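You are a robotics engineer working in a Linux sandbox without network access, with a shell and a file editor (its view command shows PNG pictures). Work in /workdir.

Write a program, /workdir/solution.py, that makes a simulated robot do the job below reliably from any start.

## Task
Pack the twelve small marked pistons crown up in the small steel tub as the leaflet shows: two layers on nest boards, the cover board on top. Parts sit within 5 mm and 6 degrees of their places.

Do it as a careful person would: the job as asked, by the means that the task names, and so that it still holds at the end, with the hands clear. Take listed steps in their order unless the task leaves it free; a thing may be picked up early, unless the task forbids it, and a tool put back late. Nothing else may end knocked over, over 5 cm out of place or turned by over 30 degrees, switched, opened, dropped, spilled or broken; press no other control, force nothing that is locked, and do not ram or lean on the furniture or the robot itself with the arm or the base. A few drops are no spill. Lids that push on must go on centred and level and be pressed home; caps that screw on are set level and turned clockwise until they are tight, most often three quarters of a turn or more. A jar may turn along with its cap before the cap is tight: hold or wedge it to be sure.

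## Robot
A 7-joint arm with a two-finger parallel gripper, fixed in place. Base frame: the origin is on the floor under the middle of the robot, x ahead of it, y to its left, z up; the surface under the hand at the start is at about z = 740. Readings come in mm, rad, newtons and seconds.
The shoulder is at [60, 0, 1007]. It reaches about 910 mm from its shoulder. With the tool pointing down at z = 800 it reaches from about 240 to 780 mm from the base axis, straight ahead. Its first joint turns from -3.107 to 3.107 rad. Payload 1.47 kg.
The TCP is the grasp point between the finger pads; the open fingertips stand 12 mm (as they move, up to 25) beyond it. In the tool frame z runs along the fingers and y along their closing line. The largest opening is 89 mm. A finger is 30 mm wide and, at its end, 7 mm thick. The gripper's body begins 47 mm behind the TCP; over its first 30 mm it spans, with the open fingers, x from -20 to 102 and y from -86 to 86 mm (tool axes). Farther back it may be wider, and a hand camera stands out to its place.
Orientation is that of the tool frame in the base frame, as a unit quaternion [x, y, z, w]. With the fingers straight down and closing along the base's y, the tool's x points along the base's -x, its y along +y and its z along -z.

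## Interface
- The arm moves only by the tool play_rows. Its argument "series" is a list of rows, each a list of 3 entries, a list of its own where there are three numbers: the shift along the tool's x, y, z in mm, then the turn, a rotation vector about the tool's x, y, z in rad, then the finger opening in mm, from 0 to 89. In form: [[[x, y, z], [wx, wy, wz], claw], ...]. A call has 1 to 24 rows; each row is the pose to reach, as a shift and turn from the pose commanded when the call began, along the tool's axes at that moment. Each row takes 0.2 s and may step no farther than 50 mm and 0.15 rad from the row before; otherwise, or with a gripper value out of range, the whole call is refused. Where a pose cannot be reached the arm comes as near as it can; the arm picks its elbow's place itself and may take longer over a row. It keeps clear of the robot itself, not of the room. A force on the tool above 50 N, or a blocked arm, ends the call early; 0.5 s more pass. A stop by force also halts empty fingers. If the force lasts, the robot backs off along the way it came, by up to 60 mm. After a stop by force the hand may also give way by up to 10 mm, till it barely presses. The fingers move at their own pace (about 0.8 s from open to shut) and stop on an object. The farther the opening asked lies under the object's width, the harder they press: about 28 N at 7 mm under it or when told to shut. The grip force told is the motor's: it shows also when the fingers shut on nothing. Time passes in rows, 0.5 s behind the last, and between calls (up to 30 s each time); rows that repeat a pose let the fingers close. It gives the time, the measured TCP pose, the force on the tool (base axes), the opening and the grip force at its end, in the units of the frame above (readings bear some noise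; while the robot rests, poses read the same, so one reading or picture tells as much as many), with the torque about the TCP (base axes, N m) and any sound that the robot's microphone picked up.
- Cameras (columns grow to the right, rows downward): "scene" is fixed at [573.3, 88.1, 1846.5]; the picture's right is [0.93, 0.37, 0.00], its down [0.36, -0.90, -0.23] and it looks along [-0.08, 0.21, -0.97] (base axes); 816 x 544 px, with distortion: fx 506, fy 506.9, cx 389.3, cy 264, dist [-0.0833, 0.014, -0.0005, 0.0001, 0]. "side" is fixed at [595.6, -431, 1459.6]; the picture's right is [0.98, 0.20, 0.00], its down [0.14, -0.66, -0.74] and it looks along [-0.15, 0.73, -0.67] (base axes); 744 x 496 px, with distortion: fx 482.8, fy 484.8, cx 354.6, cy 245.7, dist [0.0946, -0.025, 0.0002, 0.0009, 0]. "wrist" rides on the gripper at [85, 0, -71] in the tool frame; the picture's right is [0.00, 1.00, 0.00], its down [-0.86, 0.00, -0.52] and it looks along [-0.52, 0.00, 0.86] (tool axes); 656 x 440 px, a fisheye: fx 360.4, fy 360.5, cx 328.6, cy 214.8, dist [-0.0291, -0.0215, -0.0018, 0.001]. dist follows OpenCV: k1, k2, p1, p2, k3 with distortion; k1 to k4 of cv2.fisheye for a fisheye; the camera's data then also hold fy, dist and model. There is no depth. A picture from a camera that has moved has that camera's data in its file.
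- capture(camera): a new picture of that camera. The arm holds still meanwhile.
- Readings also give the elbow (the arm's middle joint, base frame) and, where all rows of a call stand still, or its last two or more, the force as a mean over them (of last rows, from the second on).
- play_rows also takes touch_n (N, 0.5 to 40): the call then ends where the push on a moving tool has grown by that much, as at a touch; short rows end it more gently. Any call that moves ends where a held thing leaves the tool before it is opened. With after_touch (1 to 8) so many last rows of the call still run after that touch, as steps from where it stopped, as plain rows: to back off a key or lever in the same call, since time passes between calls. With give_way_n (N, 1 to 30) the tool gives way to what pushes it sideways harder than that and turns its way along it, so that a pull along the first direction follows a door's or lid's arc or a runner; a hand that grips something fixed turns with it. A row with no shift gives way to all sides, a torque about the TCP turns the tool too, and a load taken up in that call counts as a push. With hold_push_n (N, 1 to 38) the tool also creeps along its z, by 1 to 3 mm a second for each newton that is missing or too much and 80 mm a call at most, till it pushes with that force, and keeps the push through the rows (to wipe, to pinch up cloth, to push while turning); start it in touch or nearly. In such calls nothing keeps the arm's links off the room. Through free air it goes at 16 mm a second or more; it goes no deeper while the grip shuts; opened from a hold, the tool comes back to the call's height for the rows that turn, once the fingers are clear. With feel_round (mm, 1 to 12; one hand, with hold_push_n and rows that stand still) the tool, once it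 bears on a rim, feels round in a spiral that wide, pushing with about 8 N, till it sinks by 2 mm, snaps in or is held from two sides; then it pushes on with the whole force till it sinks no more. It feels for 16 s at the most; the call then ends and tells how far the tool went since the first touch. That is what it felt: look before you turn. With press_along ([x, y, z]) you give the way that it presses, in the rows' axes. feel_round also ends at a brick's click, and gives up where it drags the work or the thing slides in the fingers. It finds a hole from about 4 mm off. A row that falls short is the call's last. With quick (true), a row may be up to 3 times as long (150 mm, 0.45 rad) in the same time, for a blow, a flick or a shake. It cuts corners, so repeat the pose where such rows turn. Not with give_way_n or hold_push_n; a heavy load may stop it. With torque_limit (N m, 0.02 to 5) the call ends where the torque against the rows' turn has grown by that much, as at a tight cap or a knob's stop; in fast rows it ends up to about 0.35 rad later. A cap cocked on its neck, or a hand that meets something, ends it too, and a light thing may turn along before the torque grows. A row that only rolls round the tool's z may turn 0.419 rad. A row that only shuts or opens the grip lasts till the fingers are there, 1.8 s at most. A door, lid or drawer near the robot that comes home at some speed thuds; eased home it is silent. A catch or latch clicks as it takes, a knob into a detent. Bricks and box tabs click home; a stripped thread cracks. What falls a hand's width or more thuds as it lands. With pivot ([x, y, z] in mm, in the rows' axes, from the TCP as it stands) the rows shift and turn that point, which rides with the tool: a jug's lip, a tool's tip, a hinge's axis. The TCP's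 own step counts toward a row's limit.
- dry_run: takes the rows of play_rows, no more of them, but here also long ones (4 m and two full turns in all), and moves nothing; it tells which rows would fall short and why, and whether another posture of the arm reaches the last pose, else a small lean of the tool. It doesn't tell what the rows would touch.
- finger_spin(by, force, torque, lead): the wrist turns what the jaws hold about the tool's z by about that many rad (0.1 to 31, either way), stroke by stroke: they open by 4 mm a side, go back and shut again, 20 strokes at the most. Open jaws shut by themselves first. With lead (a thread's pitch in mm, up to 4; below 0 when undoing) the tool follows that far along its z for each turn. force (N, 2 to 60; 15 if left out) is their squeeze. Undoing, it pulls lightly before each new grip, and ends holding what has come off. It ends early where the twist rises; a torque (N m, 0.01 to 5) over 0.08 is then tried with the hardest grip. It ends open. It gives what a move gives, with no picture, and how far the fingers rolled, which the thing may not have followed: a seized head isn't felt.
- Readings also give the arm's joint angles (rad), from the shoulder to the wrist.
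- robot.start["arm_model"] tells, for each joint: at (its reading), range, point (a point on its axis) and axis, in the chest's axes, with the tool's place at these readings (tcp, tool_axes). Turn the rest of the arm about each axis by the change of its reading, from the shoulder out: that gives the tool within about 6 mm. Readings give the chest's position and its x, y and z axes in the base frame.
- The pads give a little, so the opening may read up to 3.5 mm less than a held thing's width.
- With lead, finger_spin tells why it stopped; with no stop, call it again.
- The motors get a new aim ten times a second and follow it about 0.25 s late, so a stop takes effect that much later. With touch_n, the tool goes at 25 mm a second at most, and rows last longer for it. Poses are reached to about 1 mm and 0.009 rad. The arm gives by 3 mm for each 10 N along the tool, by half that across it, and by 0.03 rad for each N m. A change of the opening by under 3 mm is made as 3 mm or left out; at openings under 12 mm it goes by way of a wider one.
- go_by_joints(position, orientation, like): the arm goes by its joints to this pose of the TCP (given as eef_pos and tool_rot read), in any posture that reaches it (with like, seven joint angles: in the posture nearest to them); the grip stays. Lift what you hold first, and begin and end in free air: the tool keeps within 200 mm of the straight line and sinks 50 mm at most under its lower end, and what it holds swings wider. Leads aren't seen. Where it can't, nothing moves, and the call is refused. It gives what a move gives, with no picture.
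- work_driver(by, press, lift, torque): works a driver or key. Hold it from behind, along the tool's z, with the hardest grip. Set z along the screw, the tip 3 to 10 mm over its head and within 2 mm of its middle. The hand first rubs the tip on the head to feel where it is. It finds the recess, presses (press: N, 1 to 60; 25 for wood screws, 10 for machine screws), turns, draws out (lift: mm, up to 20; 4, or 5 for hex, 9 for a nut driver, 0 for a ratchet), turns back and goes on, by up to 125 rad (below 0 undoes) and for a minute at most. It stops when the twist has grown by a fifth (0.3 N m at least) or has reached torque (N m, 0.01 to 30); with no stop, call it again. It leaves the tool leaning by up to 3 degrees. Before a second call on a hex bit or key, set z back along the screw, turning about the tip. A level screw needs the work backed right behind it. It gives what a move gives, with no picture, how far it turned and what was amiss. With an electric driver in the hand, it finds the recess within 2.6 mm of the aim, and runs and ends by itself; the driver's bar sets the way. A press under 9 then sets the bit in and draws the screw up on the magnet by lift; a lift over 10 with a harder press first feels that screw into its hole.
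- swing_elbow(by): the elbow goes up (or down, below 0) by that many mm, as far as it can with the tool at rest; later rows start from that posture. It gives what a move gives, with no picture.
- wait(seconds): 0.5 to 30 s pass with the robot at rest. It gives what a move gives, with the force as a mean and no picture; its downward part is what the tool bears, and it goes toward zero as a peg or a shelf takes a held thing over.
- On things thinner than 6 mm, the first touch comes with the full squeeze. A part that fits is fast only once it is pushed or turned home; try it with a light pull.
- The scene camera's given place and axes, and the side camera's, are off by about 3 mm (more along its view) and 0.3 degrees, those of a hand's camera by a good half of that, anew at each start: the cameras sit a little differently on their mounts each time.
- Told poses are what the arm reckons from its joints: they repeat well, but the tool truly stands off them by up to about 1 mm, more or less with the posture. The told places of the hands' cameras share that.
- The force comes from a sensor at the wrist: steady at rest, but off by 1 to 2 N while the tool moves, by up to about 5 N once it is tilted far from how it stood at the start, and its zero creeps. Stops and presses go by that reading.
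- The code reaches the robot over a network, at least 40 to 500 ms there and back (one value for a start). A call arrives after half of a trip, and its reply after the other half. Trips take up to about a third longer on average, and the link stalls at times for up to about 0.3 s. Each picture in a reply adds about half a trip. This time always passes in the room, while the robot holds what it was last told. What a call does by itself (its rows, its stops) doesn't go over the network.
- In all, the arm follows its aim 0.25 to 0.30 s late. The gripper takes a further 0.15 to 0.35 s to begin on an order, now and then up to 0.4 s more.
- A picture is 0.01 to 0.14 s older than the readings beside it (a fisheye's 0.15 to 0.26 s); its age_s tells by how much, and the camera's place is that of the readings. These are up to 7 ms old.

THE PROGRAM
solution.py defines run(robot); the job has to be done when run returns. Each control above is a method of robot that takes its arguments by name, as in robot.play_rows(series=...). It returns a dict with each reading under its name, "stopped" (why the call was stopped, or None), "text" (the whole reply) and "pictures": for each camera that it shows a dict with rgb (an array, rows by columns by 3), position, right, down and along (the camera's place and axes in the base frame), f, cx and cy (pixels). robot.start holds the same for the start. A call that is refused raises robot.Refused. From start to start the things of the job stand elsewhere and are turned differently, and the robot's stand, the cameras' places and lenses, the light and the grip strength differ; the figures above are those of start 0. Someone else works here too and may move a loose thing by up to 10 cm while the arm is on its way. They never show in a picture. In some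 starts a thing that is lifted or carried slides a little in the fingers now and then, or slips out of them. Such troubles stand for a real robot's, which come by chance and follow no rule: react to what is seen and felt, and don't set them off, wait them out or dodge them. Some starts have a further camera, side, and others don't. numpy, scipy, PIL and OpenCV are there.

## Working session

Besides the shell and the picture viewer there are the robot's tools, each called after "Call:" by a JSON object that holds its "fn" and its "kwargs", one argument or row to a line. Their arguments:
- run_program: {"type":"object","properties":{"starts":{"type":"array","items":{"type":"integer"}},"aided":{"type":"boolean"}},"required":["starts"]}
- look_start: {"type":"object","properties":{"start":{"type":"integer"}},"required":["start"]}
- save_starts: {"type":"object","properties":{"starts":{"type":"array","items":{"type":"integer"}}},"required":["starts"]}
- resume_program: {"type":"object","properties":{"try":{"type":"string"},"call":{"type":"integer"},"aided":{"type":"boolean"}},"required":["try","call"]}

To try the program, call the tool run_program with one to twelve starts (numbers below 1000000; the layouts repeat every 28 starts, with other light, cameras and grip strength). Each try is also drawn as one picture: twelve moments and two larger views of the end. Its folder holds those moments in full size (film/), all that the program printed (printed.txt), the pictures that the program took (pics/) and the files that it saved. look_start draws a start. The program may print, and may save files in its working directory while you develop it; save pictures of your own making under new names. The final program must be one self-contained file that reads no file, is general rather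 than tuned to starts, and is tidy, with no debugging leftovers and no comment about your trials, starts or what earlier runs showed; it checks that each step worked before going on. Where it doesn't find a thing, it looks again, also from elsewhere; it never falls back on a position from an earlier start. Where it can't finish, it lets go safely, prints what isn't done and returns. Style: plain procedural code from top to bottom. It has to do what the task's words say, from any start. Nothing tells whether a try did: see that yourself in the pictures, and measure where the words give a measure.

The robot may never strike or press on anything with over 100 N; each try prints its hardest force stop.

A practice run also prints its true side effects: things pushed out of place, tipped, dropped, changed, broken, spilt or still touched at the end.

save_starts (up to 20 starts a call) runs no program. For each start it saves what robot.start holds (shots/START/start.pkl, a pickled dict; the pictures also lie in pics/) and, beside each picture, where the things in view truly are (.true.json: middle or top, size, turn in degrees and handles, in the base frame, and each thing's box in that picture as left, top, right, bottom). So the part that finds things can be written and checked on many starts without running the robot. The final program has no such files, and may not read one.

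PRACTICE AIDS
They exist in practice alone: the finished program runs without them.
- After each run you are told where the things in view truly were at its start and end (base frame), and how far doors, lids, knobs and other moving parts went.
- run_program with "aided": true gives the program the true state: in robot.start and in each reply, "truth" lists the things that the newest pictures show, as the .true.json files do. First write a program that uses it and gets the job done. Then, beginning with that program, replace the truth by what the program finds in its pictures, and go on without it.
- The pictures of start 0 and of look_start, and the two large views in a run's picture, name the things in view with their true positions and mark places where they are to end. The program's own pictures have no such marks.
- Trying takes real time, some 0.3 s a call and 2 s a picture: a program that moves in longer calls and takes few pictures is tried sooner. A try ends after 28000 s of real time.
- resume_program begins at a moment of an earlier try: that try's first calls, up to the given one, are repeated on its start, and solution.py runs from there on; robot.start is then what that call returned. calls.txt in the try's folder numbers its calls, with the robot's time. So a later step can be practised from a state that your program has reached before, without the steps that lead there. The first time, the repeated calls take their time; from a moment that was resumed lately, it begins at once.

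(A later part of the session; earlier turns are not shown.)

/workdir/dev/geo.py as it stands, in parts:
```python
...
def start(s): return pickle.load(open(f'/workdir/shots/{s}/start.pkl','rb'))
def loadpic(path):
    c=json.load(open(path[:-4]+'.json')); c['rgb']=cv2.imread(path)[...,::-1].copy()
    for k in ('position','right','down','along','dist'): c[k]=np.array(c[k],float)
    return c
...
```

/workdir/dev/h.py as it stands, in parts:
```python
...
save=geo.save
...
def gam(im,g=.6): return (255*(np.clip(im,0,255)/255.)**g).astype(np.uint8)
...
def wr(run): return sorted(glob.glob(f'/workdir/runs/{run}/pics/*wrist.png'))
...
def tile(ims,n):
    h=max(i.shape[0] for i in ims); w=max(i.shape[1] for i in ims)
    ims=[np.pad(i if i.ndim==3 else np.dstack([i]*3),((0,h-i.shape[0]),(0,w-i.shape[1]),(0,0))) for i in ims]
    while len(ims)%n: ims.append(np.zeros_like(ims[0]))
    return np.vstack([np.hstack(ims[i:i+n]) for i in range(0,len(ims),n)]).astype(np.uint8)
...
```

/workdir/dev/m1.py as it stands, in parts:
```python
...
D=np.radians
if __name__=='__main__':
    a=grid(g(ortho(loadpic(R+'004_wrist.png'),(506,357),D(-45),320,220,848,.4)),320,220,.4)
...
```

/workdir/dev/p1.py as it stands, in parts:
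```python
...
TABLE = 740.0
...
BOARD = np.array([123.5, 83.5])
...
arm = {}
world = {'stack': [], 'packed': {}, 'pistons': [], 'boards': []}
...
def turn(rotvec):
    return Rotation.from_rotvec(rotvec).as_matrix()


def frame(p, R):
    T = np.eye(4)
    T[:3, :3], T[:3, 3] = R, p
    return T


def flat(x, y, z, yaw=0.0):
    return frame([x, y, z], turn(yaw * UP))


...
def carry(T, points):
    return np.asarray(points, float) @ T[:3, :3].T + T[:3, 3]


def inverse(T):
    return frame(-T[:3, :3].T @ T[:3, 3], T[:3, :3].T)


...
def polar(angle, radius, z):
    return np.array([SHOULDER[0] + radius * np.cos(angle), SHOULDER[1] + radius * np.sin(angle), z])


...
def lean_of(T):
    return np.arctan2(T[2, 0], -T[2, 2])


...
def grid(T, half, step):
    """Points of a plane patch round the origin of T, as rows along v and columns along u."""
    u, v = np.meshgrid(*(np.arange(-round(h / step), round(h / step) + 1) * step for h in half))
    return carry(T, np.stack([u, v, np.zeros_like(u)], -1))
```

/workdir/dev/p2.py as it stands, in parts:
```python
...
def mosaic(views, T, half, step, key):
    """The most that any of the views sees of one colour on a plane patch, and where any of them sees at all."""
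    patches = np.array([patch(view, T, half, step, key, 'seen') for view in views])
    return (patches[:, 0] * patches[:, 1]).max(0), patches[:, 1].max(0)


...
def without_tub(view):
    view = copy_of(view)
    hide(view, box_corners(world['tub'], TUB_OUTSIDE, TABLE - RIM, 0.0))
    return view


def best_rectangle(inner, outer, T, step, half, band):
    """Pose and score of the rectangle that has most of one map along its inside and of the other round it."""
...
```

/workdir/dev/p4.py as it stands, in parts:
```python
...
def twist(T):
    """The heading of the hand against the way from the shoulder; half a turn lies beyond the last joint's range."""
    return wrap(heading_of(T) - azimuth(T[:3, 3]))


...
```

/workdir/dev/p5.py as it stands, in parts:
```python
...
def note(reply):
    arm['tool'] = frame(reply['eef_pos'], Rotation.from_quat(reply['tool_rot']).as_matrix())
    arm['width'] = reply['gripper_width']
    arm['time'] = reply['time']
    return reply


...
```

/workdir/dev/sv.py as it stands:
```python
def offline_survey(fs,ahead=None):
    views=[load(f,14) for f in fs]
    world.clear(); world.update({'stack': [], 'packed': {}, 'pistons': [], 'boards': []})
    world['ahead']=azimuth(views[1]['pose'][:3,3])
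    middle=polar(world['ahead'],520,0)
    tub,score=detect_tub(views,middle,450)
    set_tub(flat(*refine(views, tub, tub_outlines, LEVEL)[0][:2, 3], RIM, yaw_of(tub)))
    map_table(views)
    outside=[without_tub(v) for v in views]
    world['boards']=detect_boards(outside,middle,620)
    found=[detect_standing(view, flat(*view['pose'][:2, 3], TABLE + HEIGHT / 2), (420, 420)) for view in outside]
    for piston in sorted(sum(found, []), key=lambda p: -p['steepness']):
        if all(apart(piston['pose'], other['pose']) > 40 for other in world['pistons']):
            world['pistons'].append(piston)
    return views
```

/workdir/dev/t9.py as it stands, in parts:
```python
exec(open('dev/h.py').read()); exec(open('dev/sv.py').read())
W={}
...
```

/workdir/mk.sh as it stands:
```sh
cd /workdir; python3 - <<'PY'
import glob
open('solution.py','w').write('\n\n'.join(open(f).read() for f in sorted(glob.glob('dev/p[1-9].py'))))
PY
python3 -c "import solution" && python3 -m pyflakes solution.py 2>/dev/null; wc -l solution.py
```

```bash
cd /workdir; for s in 28 29 32 33 38; do echo "=== $s"; grep -v '^    \[' runs/012_start$s/log.txt | cut -c1-175 | sed 's/stopped in row 2: it sank and bears again, or is held from two sides; the commanded pose is now the measured one//' | grep -v '^$' | grep -B2 -A2 Trouble | cut -c1-170; done
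```

```text
=== 28
pocket 2 lean 0 tw 46  hand 0.86 [-0.1  0.   0.4] [-0.   0.5 -0. ] pocket 0.90 [ 1.1 -0.3] left 0.2 [-0.1 -0.2] 
prepare down [603. 118.] [608. 115.] 65
Trouble: 491.1 a move was stopped: stopped in row 5: the held thing left the tool; the commanded pose is now the measured one
1 loose boards and 3 loose pistons in 6 views
prepare down [615. 101.] [612.  93.] 65
Trouble: 575.9 the load has left the fingers
1 loose boards and 2 loose pistons in 8 views
prepare down [ 83. 520.] [ 83. 519.] 90
Trouble: 645.1 a move was stopped: stopped in row 6: the held thing left the tool; the commanded pose is now the measured one
1 loose boards and 2 loose pistons in 8 views
prepare down [ 41. 517.] [ 83. 519.] 90
Trouble: 745.6 row 1 steps farther than a row can; nothing moved
1 loose boards and 1 loose pistons in 8 views
prepare down [186. 393.] [194. 398.] 90
pocket 3 lean 0 tw 46  hand 0.83 [0.6 0.6 0.8] [ 0.2 -0.  -0. ] pocket 0.93 [ 0.4 -0.4] left 0.0 [-0.6  0.1] 
Trouble: 902.5 no piston can be taken and turned
1 loose boards and 0 loose pistons in 8 views
Trouble: 954.6 no piston can be taken and turned
1 loose boards and 0 loose pistons in 8 views
Trouble: 1008.5 no piston can be taken and turned
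=== 29
3 loose boards and 12 loose pistons in 6 views
nest: lean 8 width 6.0 share 1.00
Trouble: 77.5 the fingers shut to 0.0 mm instead of 6.0 mm
3 loose boards and 12 loose pistons in 6 views
nest: lean 16 width 6.0 share 1.00
--
pocket 0 lean 0 tw -43  hand 0.92 [ 0.  -0.8 -0. ] [0.1 0.8 0. ] pocket 0.88 [-1.   1.7] left 4.0 [0.6 0.9] FEEL stopped in row 2: it sank and bears again, or is held fro
pocket 1 lean 0 tw -42
Trouble: 420.2 a move was stopped: stopped in row 6: the held thing left the tool; the commanded pose is now the measured one
1 loose boards and 5 loose pistons in 6 views
pocket 1 lean 0 tw -42  hand 0.84 [-0.2 -0.6  0.4] [0.1 0.7 0. ] pocket 0.97 [-2.9 -1.2] left -0.7 [-0.2 -0. ] 
prepare down [672.  50.] [700.  13.] -90
pocket 2 lean 5 tw -29
Trouble: 555.2 a move was stopped: stopped in row 4: the held thing left the tool; the commanded pose is now the measured one
1 loose boards and 4 loose pistons in 6 views
pocket 2 lean 5 tw -29  hand 0.79 [-0.5  0.5 -0.5] [ 0.1  0.4 -0. ] pocket 0.93 [-0.  -1.1] left 0.3 [ 0.  -0.6] 
--
prepare down [104. 503.] [135. 494.] 115
pocket 4 lean 0 tw 10
Trouble: 768.4 a piston is not where it was
1 loose boards and 1 loose pistons in 8 views
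prepare down [226. 351.] [227. 364.] 90
pocket 4 lean 0 tw 9
Trouble: 890.7 a move was stopped: stopped in row 5: the held thing left the tool; the commanded pose is now the measured one
1 loose boards and 1 loose pistons in 8 views
pocket 4 lean 0 tw 10  hand 0.85 [-0.5 -0.7 -0.2] [-0.   0.7 -0. ] pocket 0.97 [ 0.6 -0. ] left -0.2 [-0.6 -0.4] 
Trouble: 969.5 no piston can be taken and turned
1 loose boards and 0 loose pistons in 8 views
Trouble: 1020.5 no piston can be taken and turned
=== 32
1 loose boards and 12 loose pistons in 8 views
Trouble: 73.6 no nest board is to be seen
3 loose boards and 12 loose pistons in 6 views
nest: lean 8 width 6.0 share 1.00
Trouble: 136.3 the fingers shut to 0.0 mm instead of 6.0 mm
3 loose boards and 12 loose pistons in 3 views
nest: lean 0 width 6.0 share 1.00
--
prepare down [228. 351.] [205. 437.] 45
pocket 3 lean 0 tw -35
Trouble: 651.0 a piston is not where it was
1 loose boards and 3 loose pistons in 3 views
pocket 3 lean 0 tw -35  hand 0.88 [-0.6 -0.6 -0.1] [0.1 0.7 0. ] pocket 0.95 [-1.1 -0.4] left -0.2 [0.4 0.2] 
prepare down [ 94. 485.] [118. 477.] 115
Trouble: 719.4 a move was stopped: stopped in row 22: the held thing left the tool; the commanded pose is now the measured one
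1 loose boards and 1 loose pistons in 8 views
prepare down [570.  23.] [579.  26.] -90
pocket 4 lean 0 tw -75  hand 0.96 [-0.2  0.5 -0. ] [0.2 0.7 0. ] pocket 1.00 [ 0.6 -0.3] left 0.3 [ 0.4 -0.1] 
Trouble: 867.1 no piston can be taken and turned
1 loose boards and 0 loose pistons in 8 views
Trouble: 922.8 no piston can be taken and turned
1 loose boards and 0 loose pistons in 8 views
Trouble: 975.3 no piston can be taken and turned
=== 33
pocket 0 lean 24 tw 32  hand 0.85 [-1.2  0.2 -1.6] [ 0.  -0.3 -0. ] pocket 0.97 [-0.3  0.5] left -0.1 [-0.4  0.5] 
pocket 1 lean 24 tw 120
Trouble: 134.9 the fingers met something on their way down
2 loose boards and 11 loose pistons in 5 views
pocket 1 lean 24 tw 120  hand 0.67 [-0.4 -0.3 -1.5] [0.2 0.  0. ] pocket 1.00 [-1.6  1.1] left 0.6 [0.  0.3] 
--
nest: share 0.94 miss 1.9 [ 0.1 -0.3  0.5]
pocket 0 lean 5 tw 31
Trouble: 416.2 a move was stopped: stopped in row 9: the held thing left the tool; the commanded pose is now the measured one
1 loose boards and 6 loose pistons in 6 views
pocket 0 lean 5 tw 31  hand 0.86 [-0.4 -1.2 -0.1] [ 0.1  0.6 -0. ] pocket 0.97 [-1.   2.7] left 0.5 [ 0. -0.] 
--
pocket 3 lean 0 tw 43  hand 0.82 [-1.3 -0.2  1.4] [-0.1  1.   0. ] pocket 1.00 [ 0.6 -1.2] left 3.9 [0.6 0.3] FEEL stopped in row 2: it sank and bears again, or is held f
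prepare down [ 68. 509.] [101. 518.] 90
Trouble: 706.4 a move was stopped: stopped in row 9: the held thing left the tool; the commanded pose is now the measured one
1 loose boards and 1 loose pistons in 8 views
prepare down [207. 405.] [214. 412.] 90
pocket 4 lean 0 tw -8  hand 0.88 [-0.9  0.5  0.7] [-0.1  0.9 -0. ] pocket 1.00 [ 1.5 -0.3] left 3.6 [-0.1  0.4] FEEL stopped in row 2: it sank and bears again, or is held
Trouble: 855.1 no piston can be taken and turned
1 loose boards and 0 loose pistons in 8 views
Trouble: 906.0 no piston can be taken and turned
1 loose boards and 0 loose pistons in 8 views
Trouble: 956.6 no piston can be taken and turned
1 loose boards and 0 loose pistons in 8 views
Trouble: 1008.5 no piston can be taken and turned
=== 38
prepare down [641. 181.] [711. 107.] -90
pocket 2 lean 5 tw -38
Trouble: 486.8 a move was stopped: stopped in row 5: the held thing left the tool; the commanded pose is now the measured one
1 loose boards and 4 loose pistons in 3 views
pocket 2 lean 5 tw -38  hand 0.84 [-1.4 -0.5  0. ] [0.  0.7 0. ] pocket 0.82 [ 2.1 -0.1] left 2.1 [0.1 0. ] 
pocket 3 lean -5 tw 53
Trouble: 549.3 a piston is not where it was
1 loose boards and 4 loose pistons in 3 views
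pocket 3 lean -5 tw 53
Trouble: 582.9 a piston is not where it was
1 loose boards and 4 loose pistons in 3 views
pocket 3 lean -5 tw 53
Trouble: 615.7 a piston is not where it was
1 loose boards and 4 loose pistons in 3 views
pocket 3 lean -5 tw 53
Trouble: 650.5 a piston is not where it was
1 loose boards and 4 loose pistons in 3 views
pocket 3 lean -5 tw 53
Trouble: 687.5 a piston is not where it was
1 loose boards and 4 loose pistons in 3 views
pocket 3 lean -5 tw 53
Trouble: 723.1 a piston is not where it was
```

```bash
cd /workdir && cat > dev/cl.py <<'E'
import sys
run,t=sys.argv[1],float(sys.argv[2])
L=[l.split() for l in open(f'runs/{run}/calls.txt')]
i=min(range(len(L)),key=lambda k:abs(float(L[k][1])-t))
j=max(k for k in range(i) if L[k][3]=='capture')
print(run,t,'since capture',L[j][0],':',' '.join(f"{L[k][0]}:{L[k][3][0]}{float(L[k][1])-float(L[k-1][1]):.1f}" for k in range(j+1,i+4)), 'at',L[i][0])
E
for a in "28 491.1" "28 575.9" "28 645.1" "28 745.6" "29 420.2" "29 555.2" "29 890.7" "32 719.4" "33 416.2" "33 706.4" "38 486.8"; do set -- $a; python3 dev/cl.py 012_start$1 $2; done; for s in 30 35 36; do echo "=== $s"; grep -v '^    \[' runs/012_start$s/log.txt | sed 's/stopped in row 2: it sank and bears again, or is held from two sides; the commanded pose is now the measured one//' | grep -v '^$' | grep -B2 -A1 Trouble | cut -c1-150 | head -20; done
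```

```text
012_start28 491.1 since capture 196 : 197:p2.4 198:p2.9 199:p1.5 200:p1.6 201:p1.1 202:p1.4 203:p5.1 at 200
012_start28 575.9 since capture 218 : 219:p2.6 220:p2.7 221:p1.5 222:p4.0 223:p2.2 224:p1.9 225:p2.7 226:p1.3 227:p2.4 228:p2.3 229:p3.9 230:p1.3 231:p2.3 232:p1.3 233:p4.1 234:p1.5 235:p3.9 236:p3.3 237:p2.2 238:p5.8 at 235
012_start28 645.1 since capture 257 : 258:p2.7 259:p3.0 260:p1.5 261:p2.0 262:p1.4 263:p1.3 264:p3.2 at 261
012_start28 745.6 since capture 283 : 284:p2.5 285:p2.9 286:p1.3 287:p5.2 288:p2.3 289:p1.9 290:p2.8 291:p1.5 292:p2.3 293:p1.5 294:p5.3 295:p1.3 296:p1.5 297:p1.3 298:p3.8 299:p1.3 300:p2.3 301:p3.2 302:p2.2 303:p2.6 at 300
012_start29 420.2 since capture 169 : 170:p2.1 171:p2.8 172:p1.4 173:p1.8 174:p1.3 175:p1.2 176:p3.1 at 173
012_start29 555.2 since capture 229 : 230:p2.4 231:p2.9 232:p1.6 233:p1.8 234:p1.2 235:p1.4 236:p5.5 at 233
012_start29 890.7 since capture 372 : 373:p3.1 374:p2.8 375:p1.5 376:p1.7 377:p1.2 378:p1.3 379:p3.4 at 376
012_start32 719.4 since capture 280 : 281:p2.5 282:p2.8 283:p1.6 284:p5.1 285:p1.4 286:p1.4 287:p5.9 at 284
012_start33 416.2 since capture 153 : 154:p2.3 155:p2.7 156:p1.4 157:p2.7 158:p1.2 159:p1.3 160:p2.9 at 157
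012_start33 706.4 since capture 277 : 278:p3.0 279:p2.7 280:p1.4 281:p2.4 282:p1.2 283:p1.3 284:p3.9 at 281
012_start38 486.8 since capture 181 : 182:p2.7 183:p2.9 184:p1.6 185:p2.0 186:p1.4 187:p1.5 188:p5.4 at 185
=== 30
pocket 4 lean 0 tw -54  hand 0.84 [-0.7 -0.7 -0. ] [-0.   0.7 -0. ] pocket 0.97 [0.4 0.1] left 0.7 [-0.5  0.7] 
pocket 5 lean 0 tw -63
Trouble: 291.4 the fingers met something on their way down
2 loose boards and 6 loose pistons in 8 views
--
pocket 0 lean 0 tw -21  hand 0.73 [-1.3 -0.  -0.6] [0.1 0.8 0. ] pocket 1.00 [-0.4 -0.8] left 3.3 [0.3 0.4] FEEL  [-0.5 -2.2 -2.7] 
pocket 1 lean 0 tw -14
Trouble: 505.3 row 1 steps farther than a row can; nothing moved
1 loose boards and 3 loose pistons in 8 views
pocket 1 lean 0 tw -14
Trouble: 561.4 row 1 steps farther than a row can; nothing moved
1 loose boards and 3 loose pistons in 8 views
pocket 1 lean 0 tw -14
Trouble: 621.9 row 1 steps farther than a row can; nothing moved
1 loose boards and 3 loose pistons in 8 views
pocket 1 lean 0 tw -14
Trouble: 682.6 row 1 steps farther than a row can; nothing moved
1 loose boards and 3 loose pistons in 8 views
pocket 1 lean 0 tw -14
Trouble: 743.2 row 1 steps farther than a row can; nothing moved
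=== 35
pocket 3 lean 0 tw 44  hand 0.76 [-1.2  0.3 -0.1] [-0.1  0.7 -0. ] pocket 0.97 [-0.9 -1.2] left 3.6 [0.5 0.4] FEEL  [ 1.5 -1.4 -2.2] 
prepare down [ 75. 455.] [ 95. 459.] 90
Trouble: 577.4 a piston is not where it was
1 loose boards and 2 loose pistons in 5 views
prepare down [524. -16.] [540. -12.] -90
pocket 4 lean 0 tw -8  hand 0.84 [-1.3 -1.1  0.2] [-0.   0.6 -0. ] pocket 1.00 [ 1.5 -1.2] 
Trouble: 690.9 the piston met something above its pocket
1 loose boards and 2 loose pistons in 3 views
pocket 4 lean 0 tw -8  hand 0.86 [-1.4 -0.5  0.1] [-0.1  0.6  0. ] pocket 1.00 [ 0.3 -0.5] 
Trouble: 742.4 the piston met something above its pocket
1 loose boards and 2 loose pistons in 3 views
pocket 4 lean 0 tw -8  hand 0.84 [-0.9 -0.9  0.4] [-0.1  0.5 -0. ] pocket 1.00 [ 0.4 -0.4] 
Trouble: 793.7 the piston met something above its pocket
1 loose boards and 2 loose pistons in 3 views
pocket 4 lean 0 tw -8  hand 0.84 [-1.2 -0.4 -0.1] [-0.5  0.8  0. ] pocket 1.00 [0.3 0. ] 
Trouble: 845.4 the piston met something above its pocket
1 loose boards and 2 loose pistons in 3 views
pocket 4 lean 0 tw -8  hand 0.85 [-0.8 -0.7  0. ] [-0.   0.6  0. ] pocket 1.00 [ 0.8 -0.6] 
Trouble: 895.6 the piston met something above its pocket
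1 loose boards and 2 loose pistons in 3 views
=== 36
1 loose boards and 11 loose pistons in 8 views
Trouble: 70.3 no nest board is to be seen
2 loose boards and 12 loose pistons in 8 views
--
pocket 4 lean 0 tw -69  hand 0.78 [-0.6 -0.  -0.5] [-0.1  0.8 -0. ] pocket 0.95 [-0.1  0.7] left 0.5 [ 0.  -0.3] 
pocket 5 lean 0 tw -63  hand 0.92 [-0.4 -0.8  0.1] [0.1 0.7 0. ] pocket 1.00 [ 0.5 -0.2] left 4.2 [1.  0.5] FEEL  [ 0.1 -1.5 -1.8] 
Trouble: 365.8 no nest board is to be seen
1 loose boards and 5 loose pistons in 8 views
Trouble: 415.4 no nest board is to be seen
2 loose boards and 5 loose pistons in 8 views
--
prepare down [346. 250.] [358. 266.] 90
pocket 4 lean 0 tw -70  hand 0.78 [ 0.2 -0.5  0.6] [ 0.1  0.6 -0. ] pocket 0.97 [-0.   0.2] left 0.7 [ 0.6 -0.1] 
Trouble: 809.3 no piston can be taken and turned
1 loose boards and 1 loose pistons in 7 views
```

```bash
cd /workdir && cat > dev/show.py <<'E'
import sys
exec(open('dev/h.py').read())
ims=[]
args=sys.argv[1:]
n=2
if args[0].startswith('-'): n=int(args[0][1:]); args=args[1:]
for a in args:
    run,calls=a.split(':')
    for c in calls.split(','):
        fs=wr(run); f=min(fs,key=lambda f:abs(int(os.path.basename(f)[:3])-int(c)))
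        im=gam(geo.loadpic(f)['rgb'],.7).copy()
        cv2.putText(im,run[4:]+' '+os.path.basename(f)[:3],(5,15),0,.55,(255,255,0),2)
        ims.append(im)
o=tile(ims,n)
if o.shape[1]>1400: o=cv2.resize(o,None,fx=1400/o.shape[1],fy=1400/o.shape[1],interpolation=cv2.INTER_AREA)
save('v/a.png',o)
E
python3 dev/show.py -3 012_start29:169,177,229,237,372,380 012_start28:196,204,257
```

```text
(no output)
```

View /workdir/v/a.png

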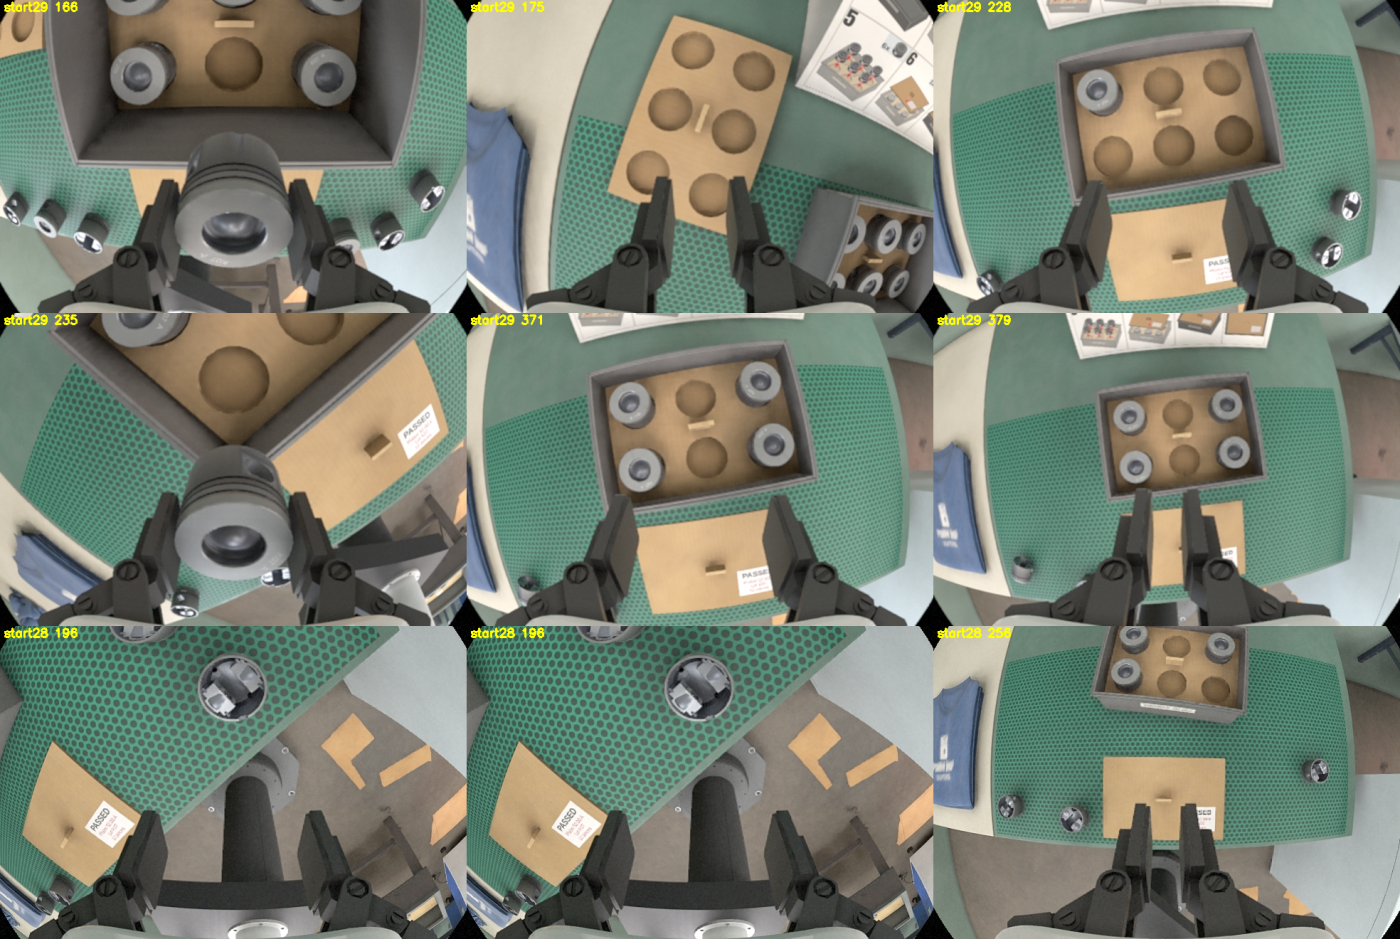

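```bash
cd /workdir && cat > dev/show.py <<'E'
import sys
exec(open('dev/h.py').read())
def pics(run):
    ts=[float(l.split()[1]) for l in open(f'runs/{run}/calls.txt') if 'capture' in l]
    fs=sorted(wr(run),key=lambda f:int(os.path.basename(f).split('_')[0]))[1:]
    return ts,fs
def pic(run,t,k=0):
    ts,fs=pics(run); i=max([j for j in range(len(ts)) if ts[j]<=t],default=0)+k
    return fs[i],ts[i]
if __name__=='__main__':
    ims=[]
    args=sys.argv[1:]
    n=2
    if args[0].startswith('-'): n=int(args[0][1:]); args=args[1:]
    for a in args:
        run,t,ks=a.split(':')
        for k in ks.split(','):
            f,tt=pic(run,float(t),int(k))
            im=gam(geo.loadpic(f)['rgb'],.7).copy()
            cv2.putText(im,run[4:]+f' {tt:.0f}s '+os.path.basename(f)[:3],(5,15),0,.55,(255,255,0),2)
            ims.append(im)
    o=tile(ims,n)
    if o.shape[1]>1400: o=cv2.resize(o,None,fx=1400/o.shape[1],fy=1400/o.shape[1],interpolation=cv2.INTER_AREA)
    save('v/a.png',o)
E
python3 -c "
exec(open('dev/show.py').read().split('if __name__')[0]); a,b=pics('012_start29'); print(len(a),len(b))"; grep -c . runs/012_start29/calls.txt; sed -n 165,178p runs/012_start29/calls.txt;  python3 dev/show.py -3 012_start29:420:0,1,2 012_start29:555:0,1,3 012_start29:890:0,1,2
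```

```text
112 112
429
165 404.1 s play_rows
166 407.1 s play_rows
167 407.2 s capture
168 412.1 s play_rows
169 412.1 s capture
170 414.2 s play_rows
171 417.0 s play_rows
172 418.4 s play_rows
173 420.2 s play_rows
174 421.5 s play_rows
175 422.7 s play_rows
176 425.8 s play_rows
177 425.9 s capture
178 429.3 s play_rows
```

View /workdir/v/a.png

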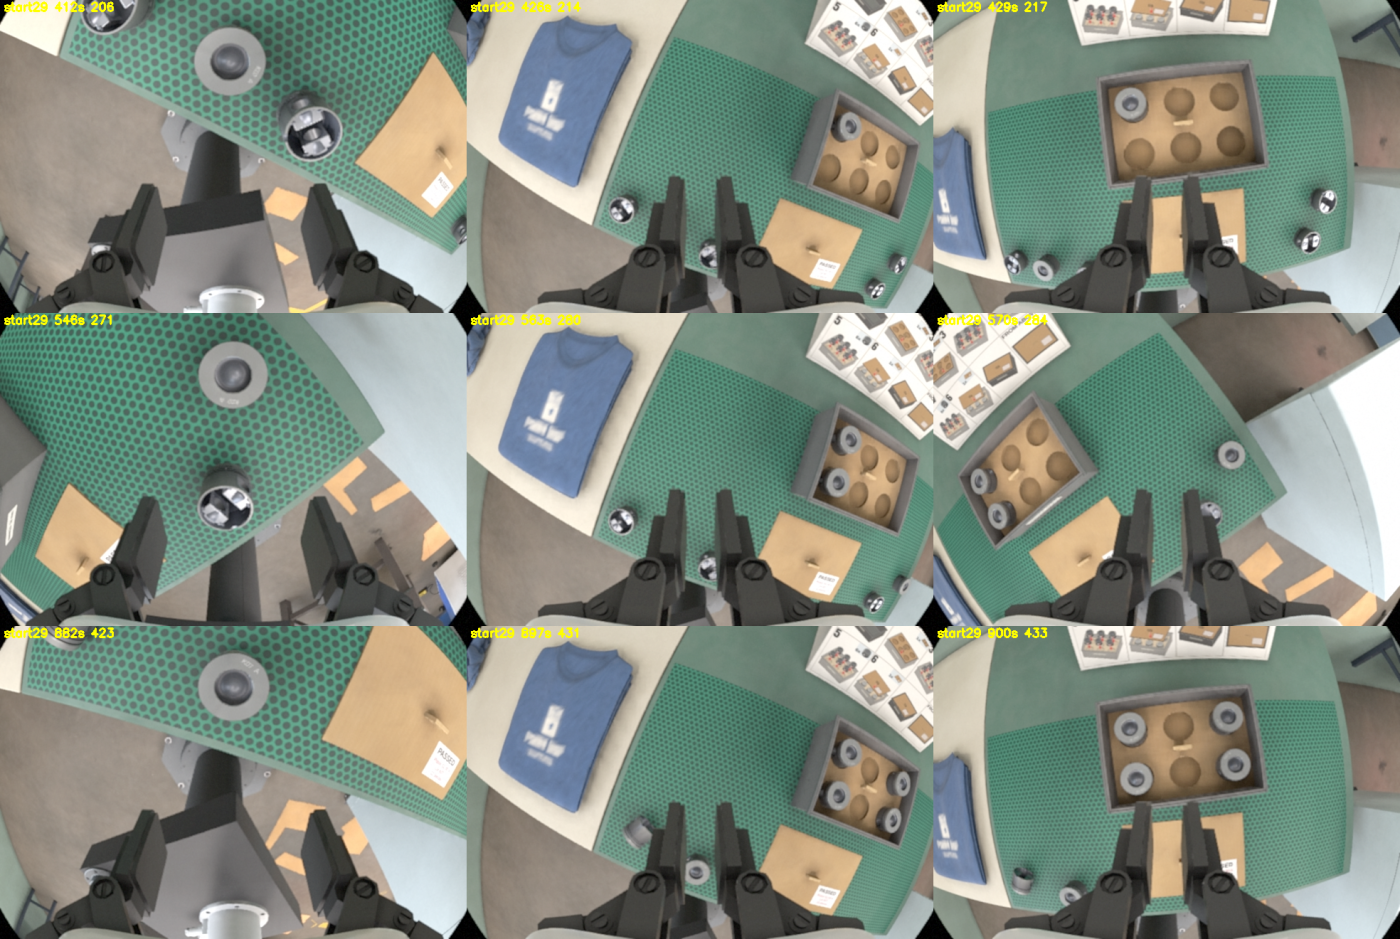

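```bash
cd /workdir && cat > solution.py <<'E'
import numpy as np
def run(robot):
    def p(r): print(round(r['time'],1),np.round(r['eef_pos'],1),r['gripper_width'],r['grasp_force'],r['force'],r['moment'],r['stopped'],r.get('sound'))
    p(robot.start); print(robot.start.keys())
    for k in range(12):
        r=robot.play_rows(series=[[[0,0,-5*(j+1)],[0,0,0],40] for j in range(3)]); p(r)
        if r['stopped']: print(r['text']); break
    r=robot.wait(seconds=1); p(r); print(r['text'])
E
```

```text
(no output)
```

Call:
{"fn": "resume_program", "kwargs": {
  "try": "012_start29",
  "call": 172
}}

```text
start 29: the program ran to its end; ended at 426 s after 6 calls; force stops 0; side effects: none; picture: runs/013_start29/film.png
truly, at the start (base frame, mm): small steel tub middle [589.0, 397.0, 794.0], turned -43.0 degrees; nest board middle [409.0, 626.0, 758.0], turned -140.0 degrees; small marked piston middle [169.0, 555.0, 763.0], turned -49.0 degrees; small marked piston middle [226.0, 497.0, 763.0], turned 6.0 degrees; small marked piston middle [310.0, 444.0, 763.0], turned 31.0 degrees; small marked piston middle [101.0, 500.0, 763.0], turned 103.0 degrees; small marked piston middle [175.0, 423.0, 763.0], turned 137.0 degrees; small marked piston middle [227.0, 348.0, 763.0], turned -167.0 degrees; nest board middle [799.0, 217.0, 758.0], turned 27.0 degrees; small marked piston middle [584.0, 155.0, 763.0], turned 43.0 degrees; small marked piston middle [671.0, 47.0, 763.0], turned 101.0 degrees; small marked piston middle [742.0, 1.0, 763.0], turned 146.0 degrees; small marked piston middle [512.0, 77.0, 763.0], turned 76.0 degrees; small marked piston middle [580.0, 18.0, 763.0], turned -136.0 degrees; small marked piston middle [637.0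, -80.0, 763.0], turned 71.0 degrees; cover board middle [429.0, 247.0, 754.0], turned -45.0 degrees
truly, at the end (base frame, mm): 
418.4 [175.  423.8 787.6] 51.9 28.2 [-0.4, 0.3, 0.5] [0.0, -0.07, -0.03] None None
dict_keys(['stopped', 'text', 'time', 'eef_pos', 'tool_rot', 'force', 'mean force', 'moment', 'gripper_width', 'grasp_force', 'joint angles', 'elbow', "joints allow a turn about the tool's z of", 'chest position', 'chest axes', 'pictures', 'arm_model'])
419.6 [175.7 423.6 802.4] 51.9 27.4 [-0.4, 0.3, -1.3] [-0.04, -0.06, -0.02] None None
420.9 [175.4 423.6 817.2] 51.9 27.7 [-0.5, 0.2, -1.2] [-0.02, -0.07, -0.02] None None
422.1 [175.2 423.9 832.2] 51.9 28.3 [-0.4, 0.2, -1.4] [-0.01, -0.06, -0.03] None None
423.3 [175.7 423.2 846.8] 51.9 27.9 [-0.7, 0.2, -1.3] [-0.02, -0.11, -0.02] None None
424.5 [175.6 423.5 862.7] 40.6 0.0 [-0.8, 0.5, 0.0] [-0.06, -0.11, -0.03] stopped in row 3: the held thing left the tool; the commanded pose is now the measured one None
time: 424.5
eef_pos: [175.6, 423.5, 862.7]
tool_rot: [0.794, 0.608, 0.003, -0.003]
force: [-0.8, 0.5, 0.0]
moment: [-0.06, -0.11, -0.03]
gripper_width: 40.6
grasp_force: 0.0
joint angles: [0.815, 0.047, 0.49, 2.32, -0.03, 0.773, 0.021]
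elbow: [83.0, 61.0, 1296.9]
joints allow a turn about the tool's z of: [2.967, -2.967]
chest position: [-0.1, 0.1, 1007.0]
chest axes: [[1.0, 0.0, 0.0], [0.0, 1.0, 0.0], [0.0, 0.0, 1.0]]
stopped in row 3: the held thing left the tool; the commanded pose is now the measured one
426.1 [175.7 423.6 862.7] 40.6 0.1 [-0.8, 0.6, -0.1] [-0.07, -0.12, -0.02] None None
time: 426.1
eef_pos: [175.7, 423.6, 862.7]
tool_rot: [0.794, 0.607, 0.002, -0.003]
force: [-0.8, 0.6, -0.1]
mean force: [-0.79, 0.52, -0.03]
moment: [-0.07, -0.12, -0.02]
gripper_width: 40.6
grasp_force: 0.1
joint angles: [0.815, 0.049, 0.49, 2.318, -0.03, 0.773, 0.021]
elbow: [83.9, 61.1, 1297.0]
chest position: [-0.1, 0.1, 1007.0]
chest axes: [[1.0, 0.0, 0.0], [0.0, 1.0, 0.0], [0.0, 0.0, 1.0]]
```

```bash
cd /workdir && sh mk.sh && python3 dev/show.py -3 012_start32:8:0,1,2 012_start36:8:0,1,2 012_start38:549:0,1,3 012_start35:690:-1,0 012_start30:505:0
```

```text
1330 solution.py
```

View /workdir/v/a.png

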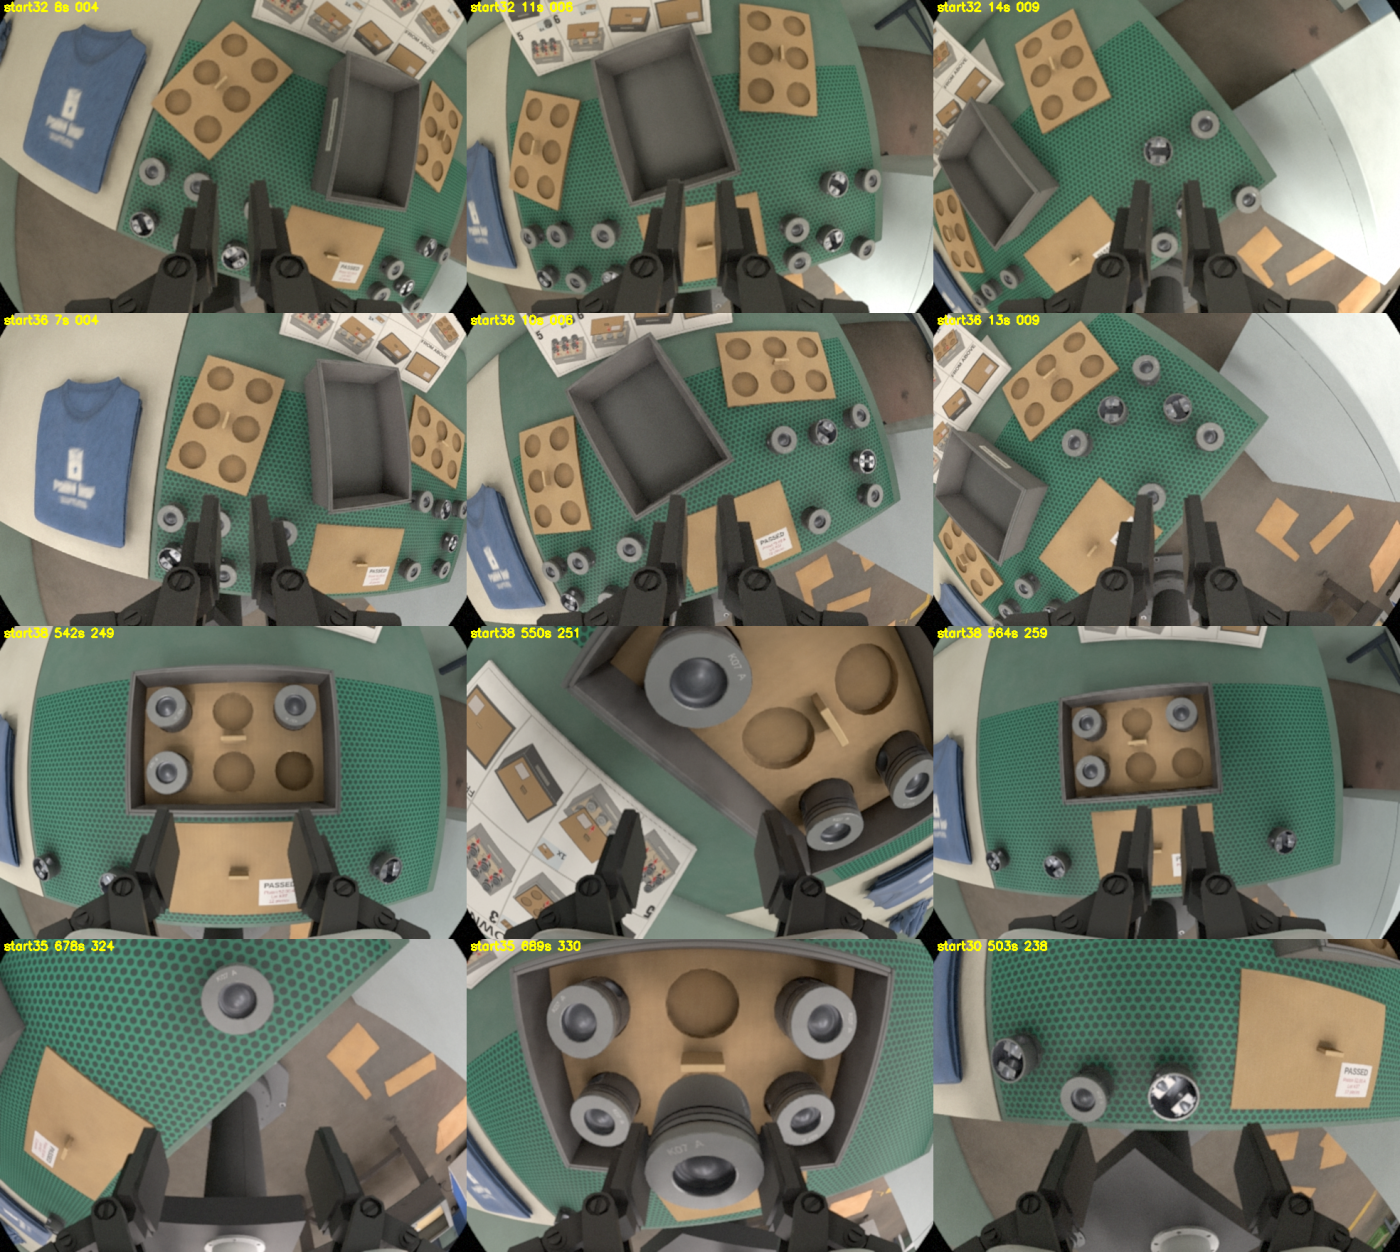

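```bash
cd /workdir && cat > dev/t10.py <<'E'
exec(open('dev/show.py').read().split('if __name__')[0]); exec(open('dev/sv.py').read())
ims=[]
for run in ('012_start32','012_start36'):
    ts,fs=pics(run)
    for n in (3,8):
        views=offline_survey(fs[:n]); outside=[without_tub(v) for v in views]
        middle=polar(world['ahead'],520,0); T=flat(middle[0],middle[1],TABLE+8)
        wood,seen=mosaic(outside,T,(620,620),4.0,'wood')
        print(run,n,[(b['kind'],ps(b['pose'])) for b in world['boards']],len(world['pistons']))
        w=wood.copy(); pts=grid(T,(620,620),4.0)
        for k in range(4):
            pose,score=best_rectangle(w+0.5*(1-seen),1-w,T,4.0,BOARD,30); print('   ',ps(pose),round(score,2))
            w[(np.abs(carry(inverse(pose), pts)[..., :2]) < BOARD + 4).all(-1)] = 0
        ims.append(cv2.resize(np.dstack([wood*255,wood*255,(1-seen)*255])[::-1],None,fx=2,fy=2))
save('v/a.png',tile(ims,2))
E
python3 dev/t10.py
```

```text
012_start32 3 [('cover', '(408.5,245.8,744.0 yaw -44.0 tilt 0.0)')] 11
    (408.5,245.8,748.0 yaw 136.0 tilt 0.0) 0.75
    (764.5,345.8,748.0 yaw 124.0 tilt 0.0) 0.56
    (348.5,661.8,748.0 yaw 24.0 tilt 0.0) 0.55
    (704.5,561.8,748.0 yaw 36.0 tilt 0.0) 0.51
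012_start32 8 [('cover', '(408.5,241.8,744.0 yaw -44.0 tilt 0.0)')] 12
    (408.5,241.8,748.0 yaw 136.0 tilt 0.0) 0.81
    (764.5,345.8,748.0 yaw 124.0 tilt 0.0) 0.55
    (252.5,-74.2,748.0 yaw 48.0 tilt 0.0) 0.54
    (288.5,677.8,748.0 yaw 112.0 tilt 0.0) 0.53
012_start36 3 [('cover', '(509.0,124.1,744.0 yaw -44.0 tilt 0.0)'), ('nest', '(453.0,548.1,752.0 yaw 36.0 tilt 0.0)'), ('nest', '(881.0,196.1,752.0 yaw 124.0 tilt 0.0)')] 9
    (509.0,124.1,748.0 yaw 136.0 tilt 0.0) 0.89
    (453.0,548.1,748.0 yaw 36.0 tilt 0.0) 0.64
    (881.0,196.1,748.0 yaw 124.0 tilt 0.0) 0.64
    (489.0,-187.9,748.0 yaw 108.0 tilt 0.0) 0.54
012_start36 8 [('cover', '(509.0,124.1,744.0 yaw -44.0 tilt 0.0)')] 11
    (509.0,124.1,748.0 yaw 136.0 tilt 0.0) 0.86
    (505.0,552.1,748.0 yaw 124.0 tilt 0.0) 0.55
    (885.0,180.1,748.0 yaw 124.0 tilt 0.0) 0.54
    (53.0,-195.9,748.0 yaw 4.0 tilt 0.0) 0.5
```

View /workdir/v/a.png

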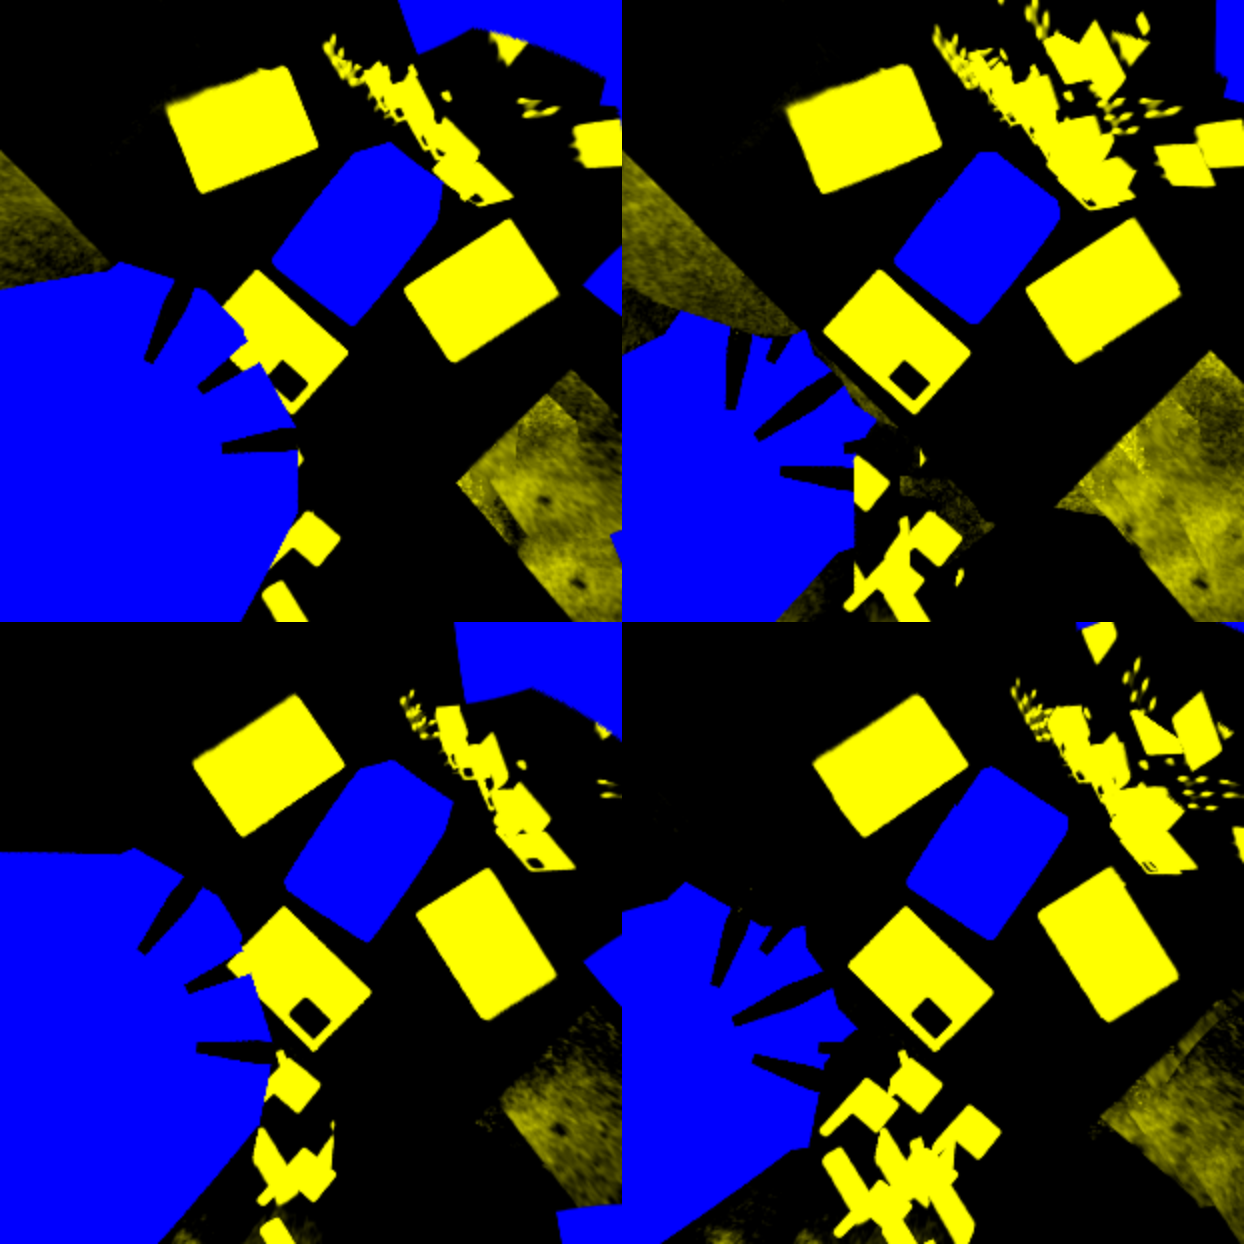

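```bash
cd /workdir && cat > dev/p7.py <<'E'
def dbg(*a, **k):
    with open('log.txt', 'a') as f:
        print(*a, **k, file=f)


STATE = None
DROPS = None


class Traced:
    def __init__(self, robot):
        self.robot, self.start, self.Refused, self.n = robot, robot.start, robot.Refused, 0
        self.rng = np.random.default_rng(int(abs(robot.start['eef_pos'][0]) * 10))
        self.drops = 0

    def __getattr__(self, name):
        def call(**k):
            import sys
            who = []
            f = sys._getframe(1)
            while f and f.f_code.co_name not in ('run', 'next_step'):
                who.append(f.f_code.co_name)
                f = f.f_back
            who = [w for w in who[::-1] if w not in ('play', 'stepper')]
            before = arm.get('tool')
            drop = DROPS and name == 'play_rows' and arm.get('load') and DROPS(self, who, k)
            if drop:
                self.drops += 1
                rows = k['series'][:drop]
                k = dict(series=rows[:22] + [[rows[:22][-1][0], rows[:22][-1][1], min(arm['width'] + 6, 89)]])
            try:
                r = getattr(self.robot, name)(**k)
            except self.Refused as e:
                open('trace.txt', 'a').write(f'REFUSED {who} {e} {k.get("series", [0])[:1]}\n')
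                raise
            self.n += 1
            line = f'{self.n} {name[:4]} {">".join(who)}'
            if 'eef_pos' in r:
                T = frame(r['eef_pos'], Rotation.from_quat(r['tool_rot']).as_matrix())
                line += f' t{r["time"]:.1f} {r["eef_pos"]} h{np.degrees(twist(T)):.0f} l{np.degrees(lean_of(T)):.0f} w{r["gripper_width"]} F{r["force"]} e{np.round(r["elbow"]).tolist()}'
                if name == 'play_rows':
                    row = k['series'][-1]
                    goal = before @ frame(row[0], turn(row[1]))
                    line += f' n{len(k["series"])} miss{np.round((T - goal)[:3, 3], 1).tolist()}'
                extra = [x for x in r['text'].split('\n') if ':' not in x[:42] or x.startswith(('stopped', 'sound', 'heard', 'row'))]
                line += f' {extra}' if extra else ''
            if drop:
                dbg('\nDROP', who, drop, r['eef_pos'])
                r = dict(r, stopped='test drop', gripper_width=arm['width'] - 8)
            open('trace.txt', 'a').write(line + '\n')
            return r
        return call


_run, _next_step, _begin = run, next_step, begin


def next_step(robot):
    import pickle
    pickle.dump((world, arm), open(f'state_{robot.n}.pkl', 'wb'))
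    return _next_step(robot)


def begin(robot):
    if STATE is None:
        return _begin(robot)
    import pickle, base64, zlib
    w, a = pickle.loads(zlib.decompress(base64.b64decode(STATE)))
    world.update(w)
    arm.update(a)
    note(robot.start)


def run(robot):
    _run(Traced(robot))
E
sh mk.sh
```

```text
1402 solution.py
```

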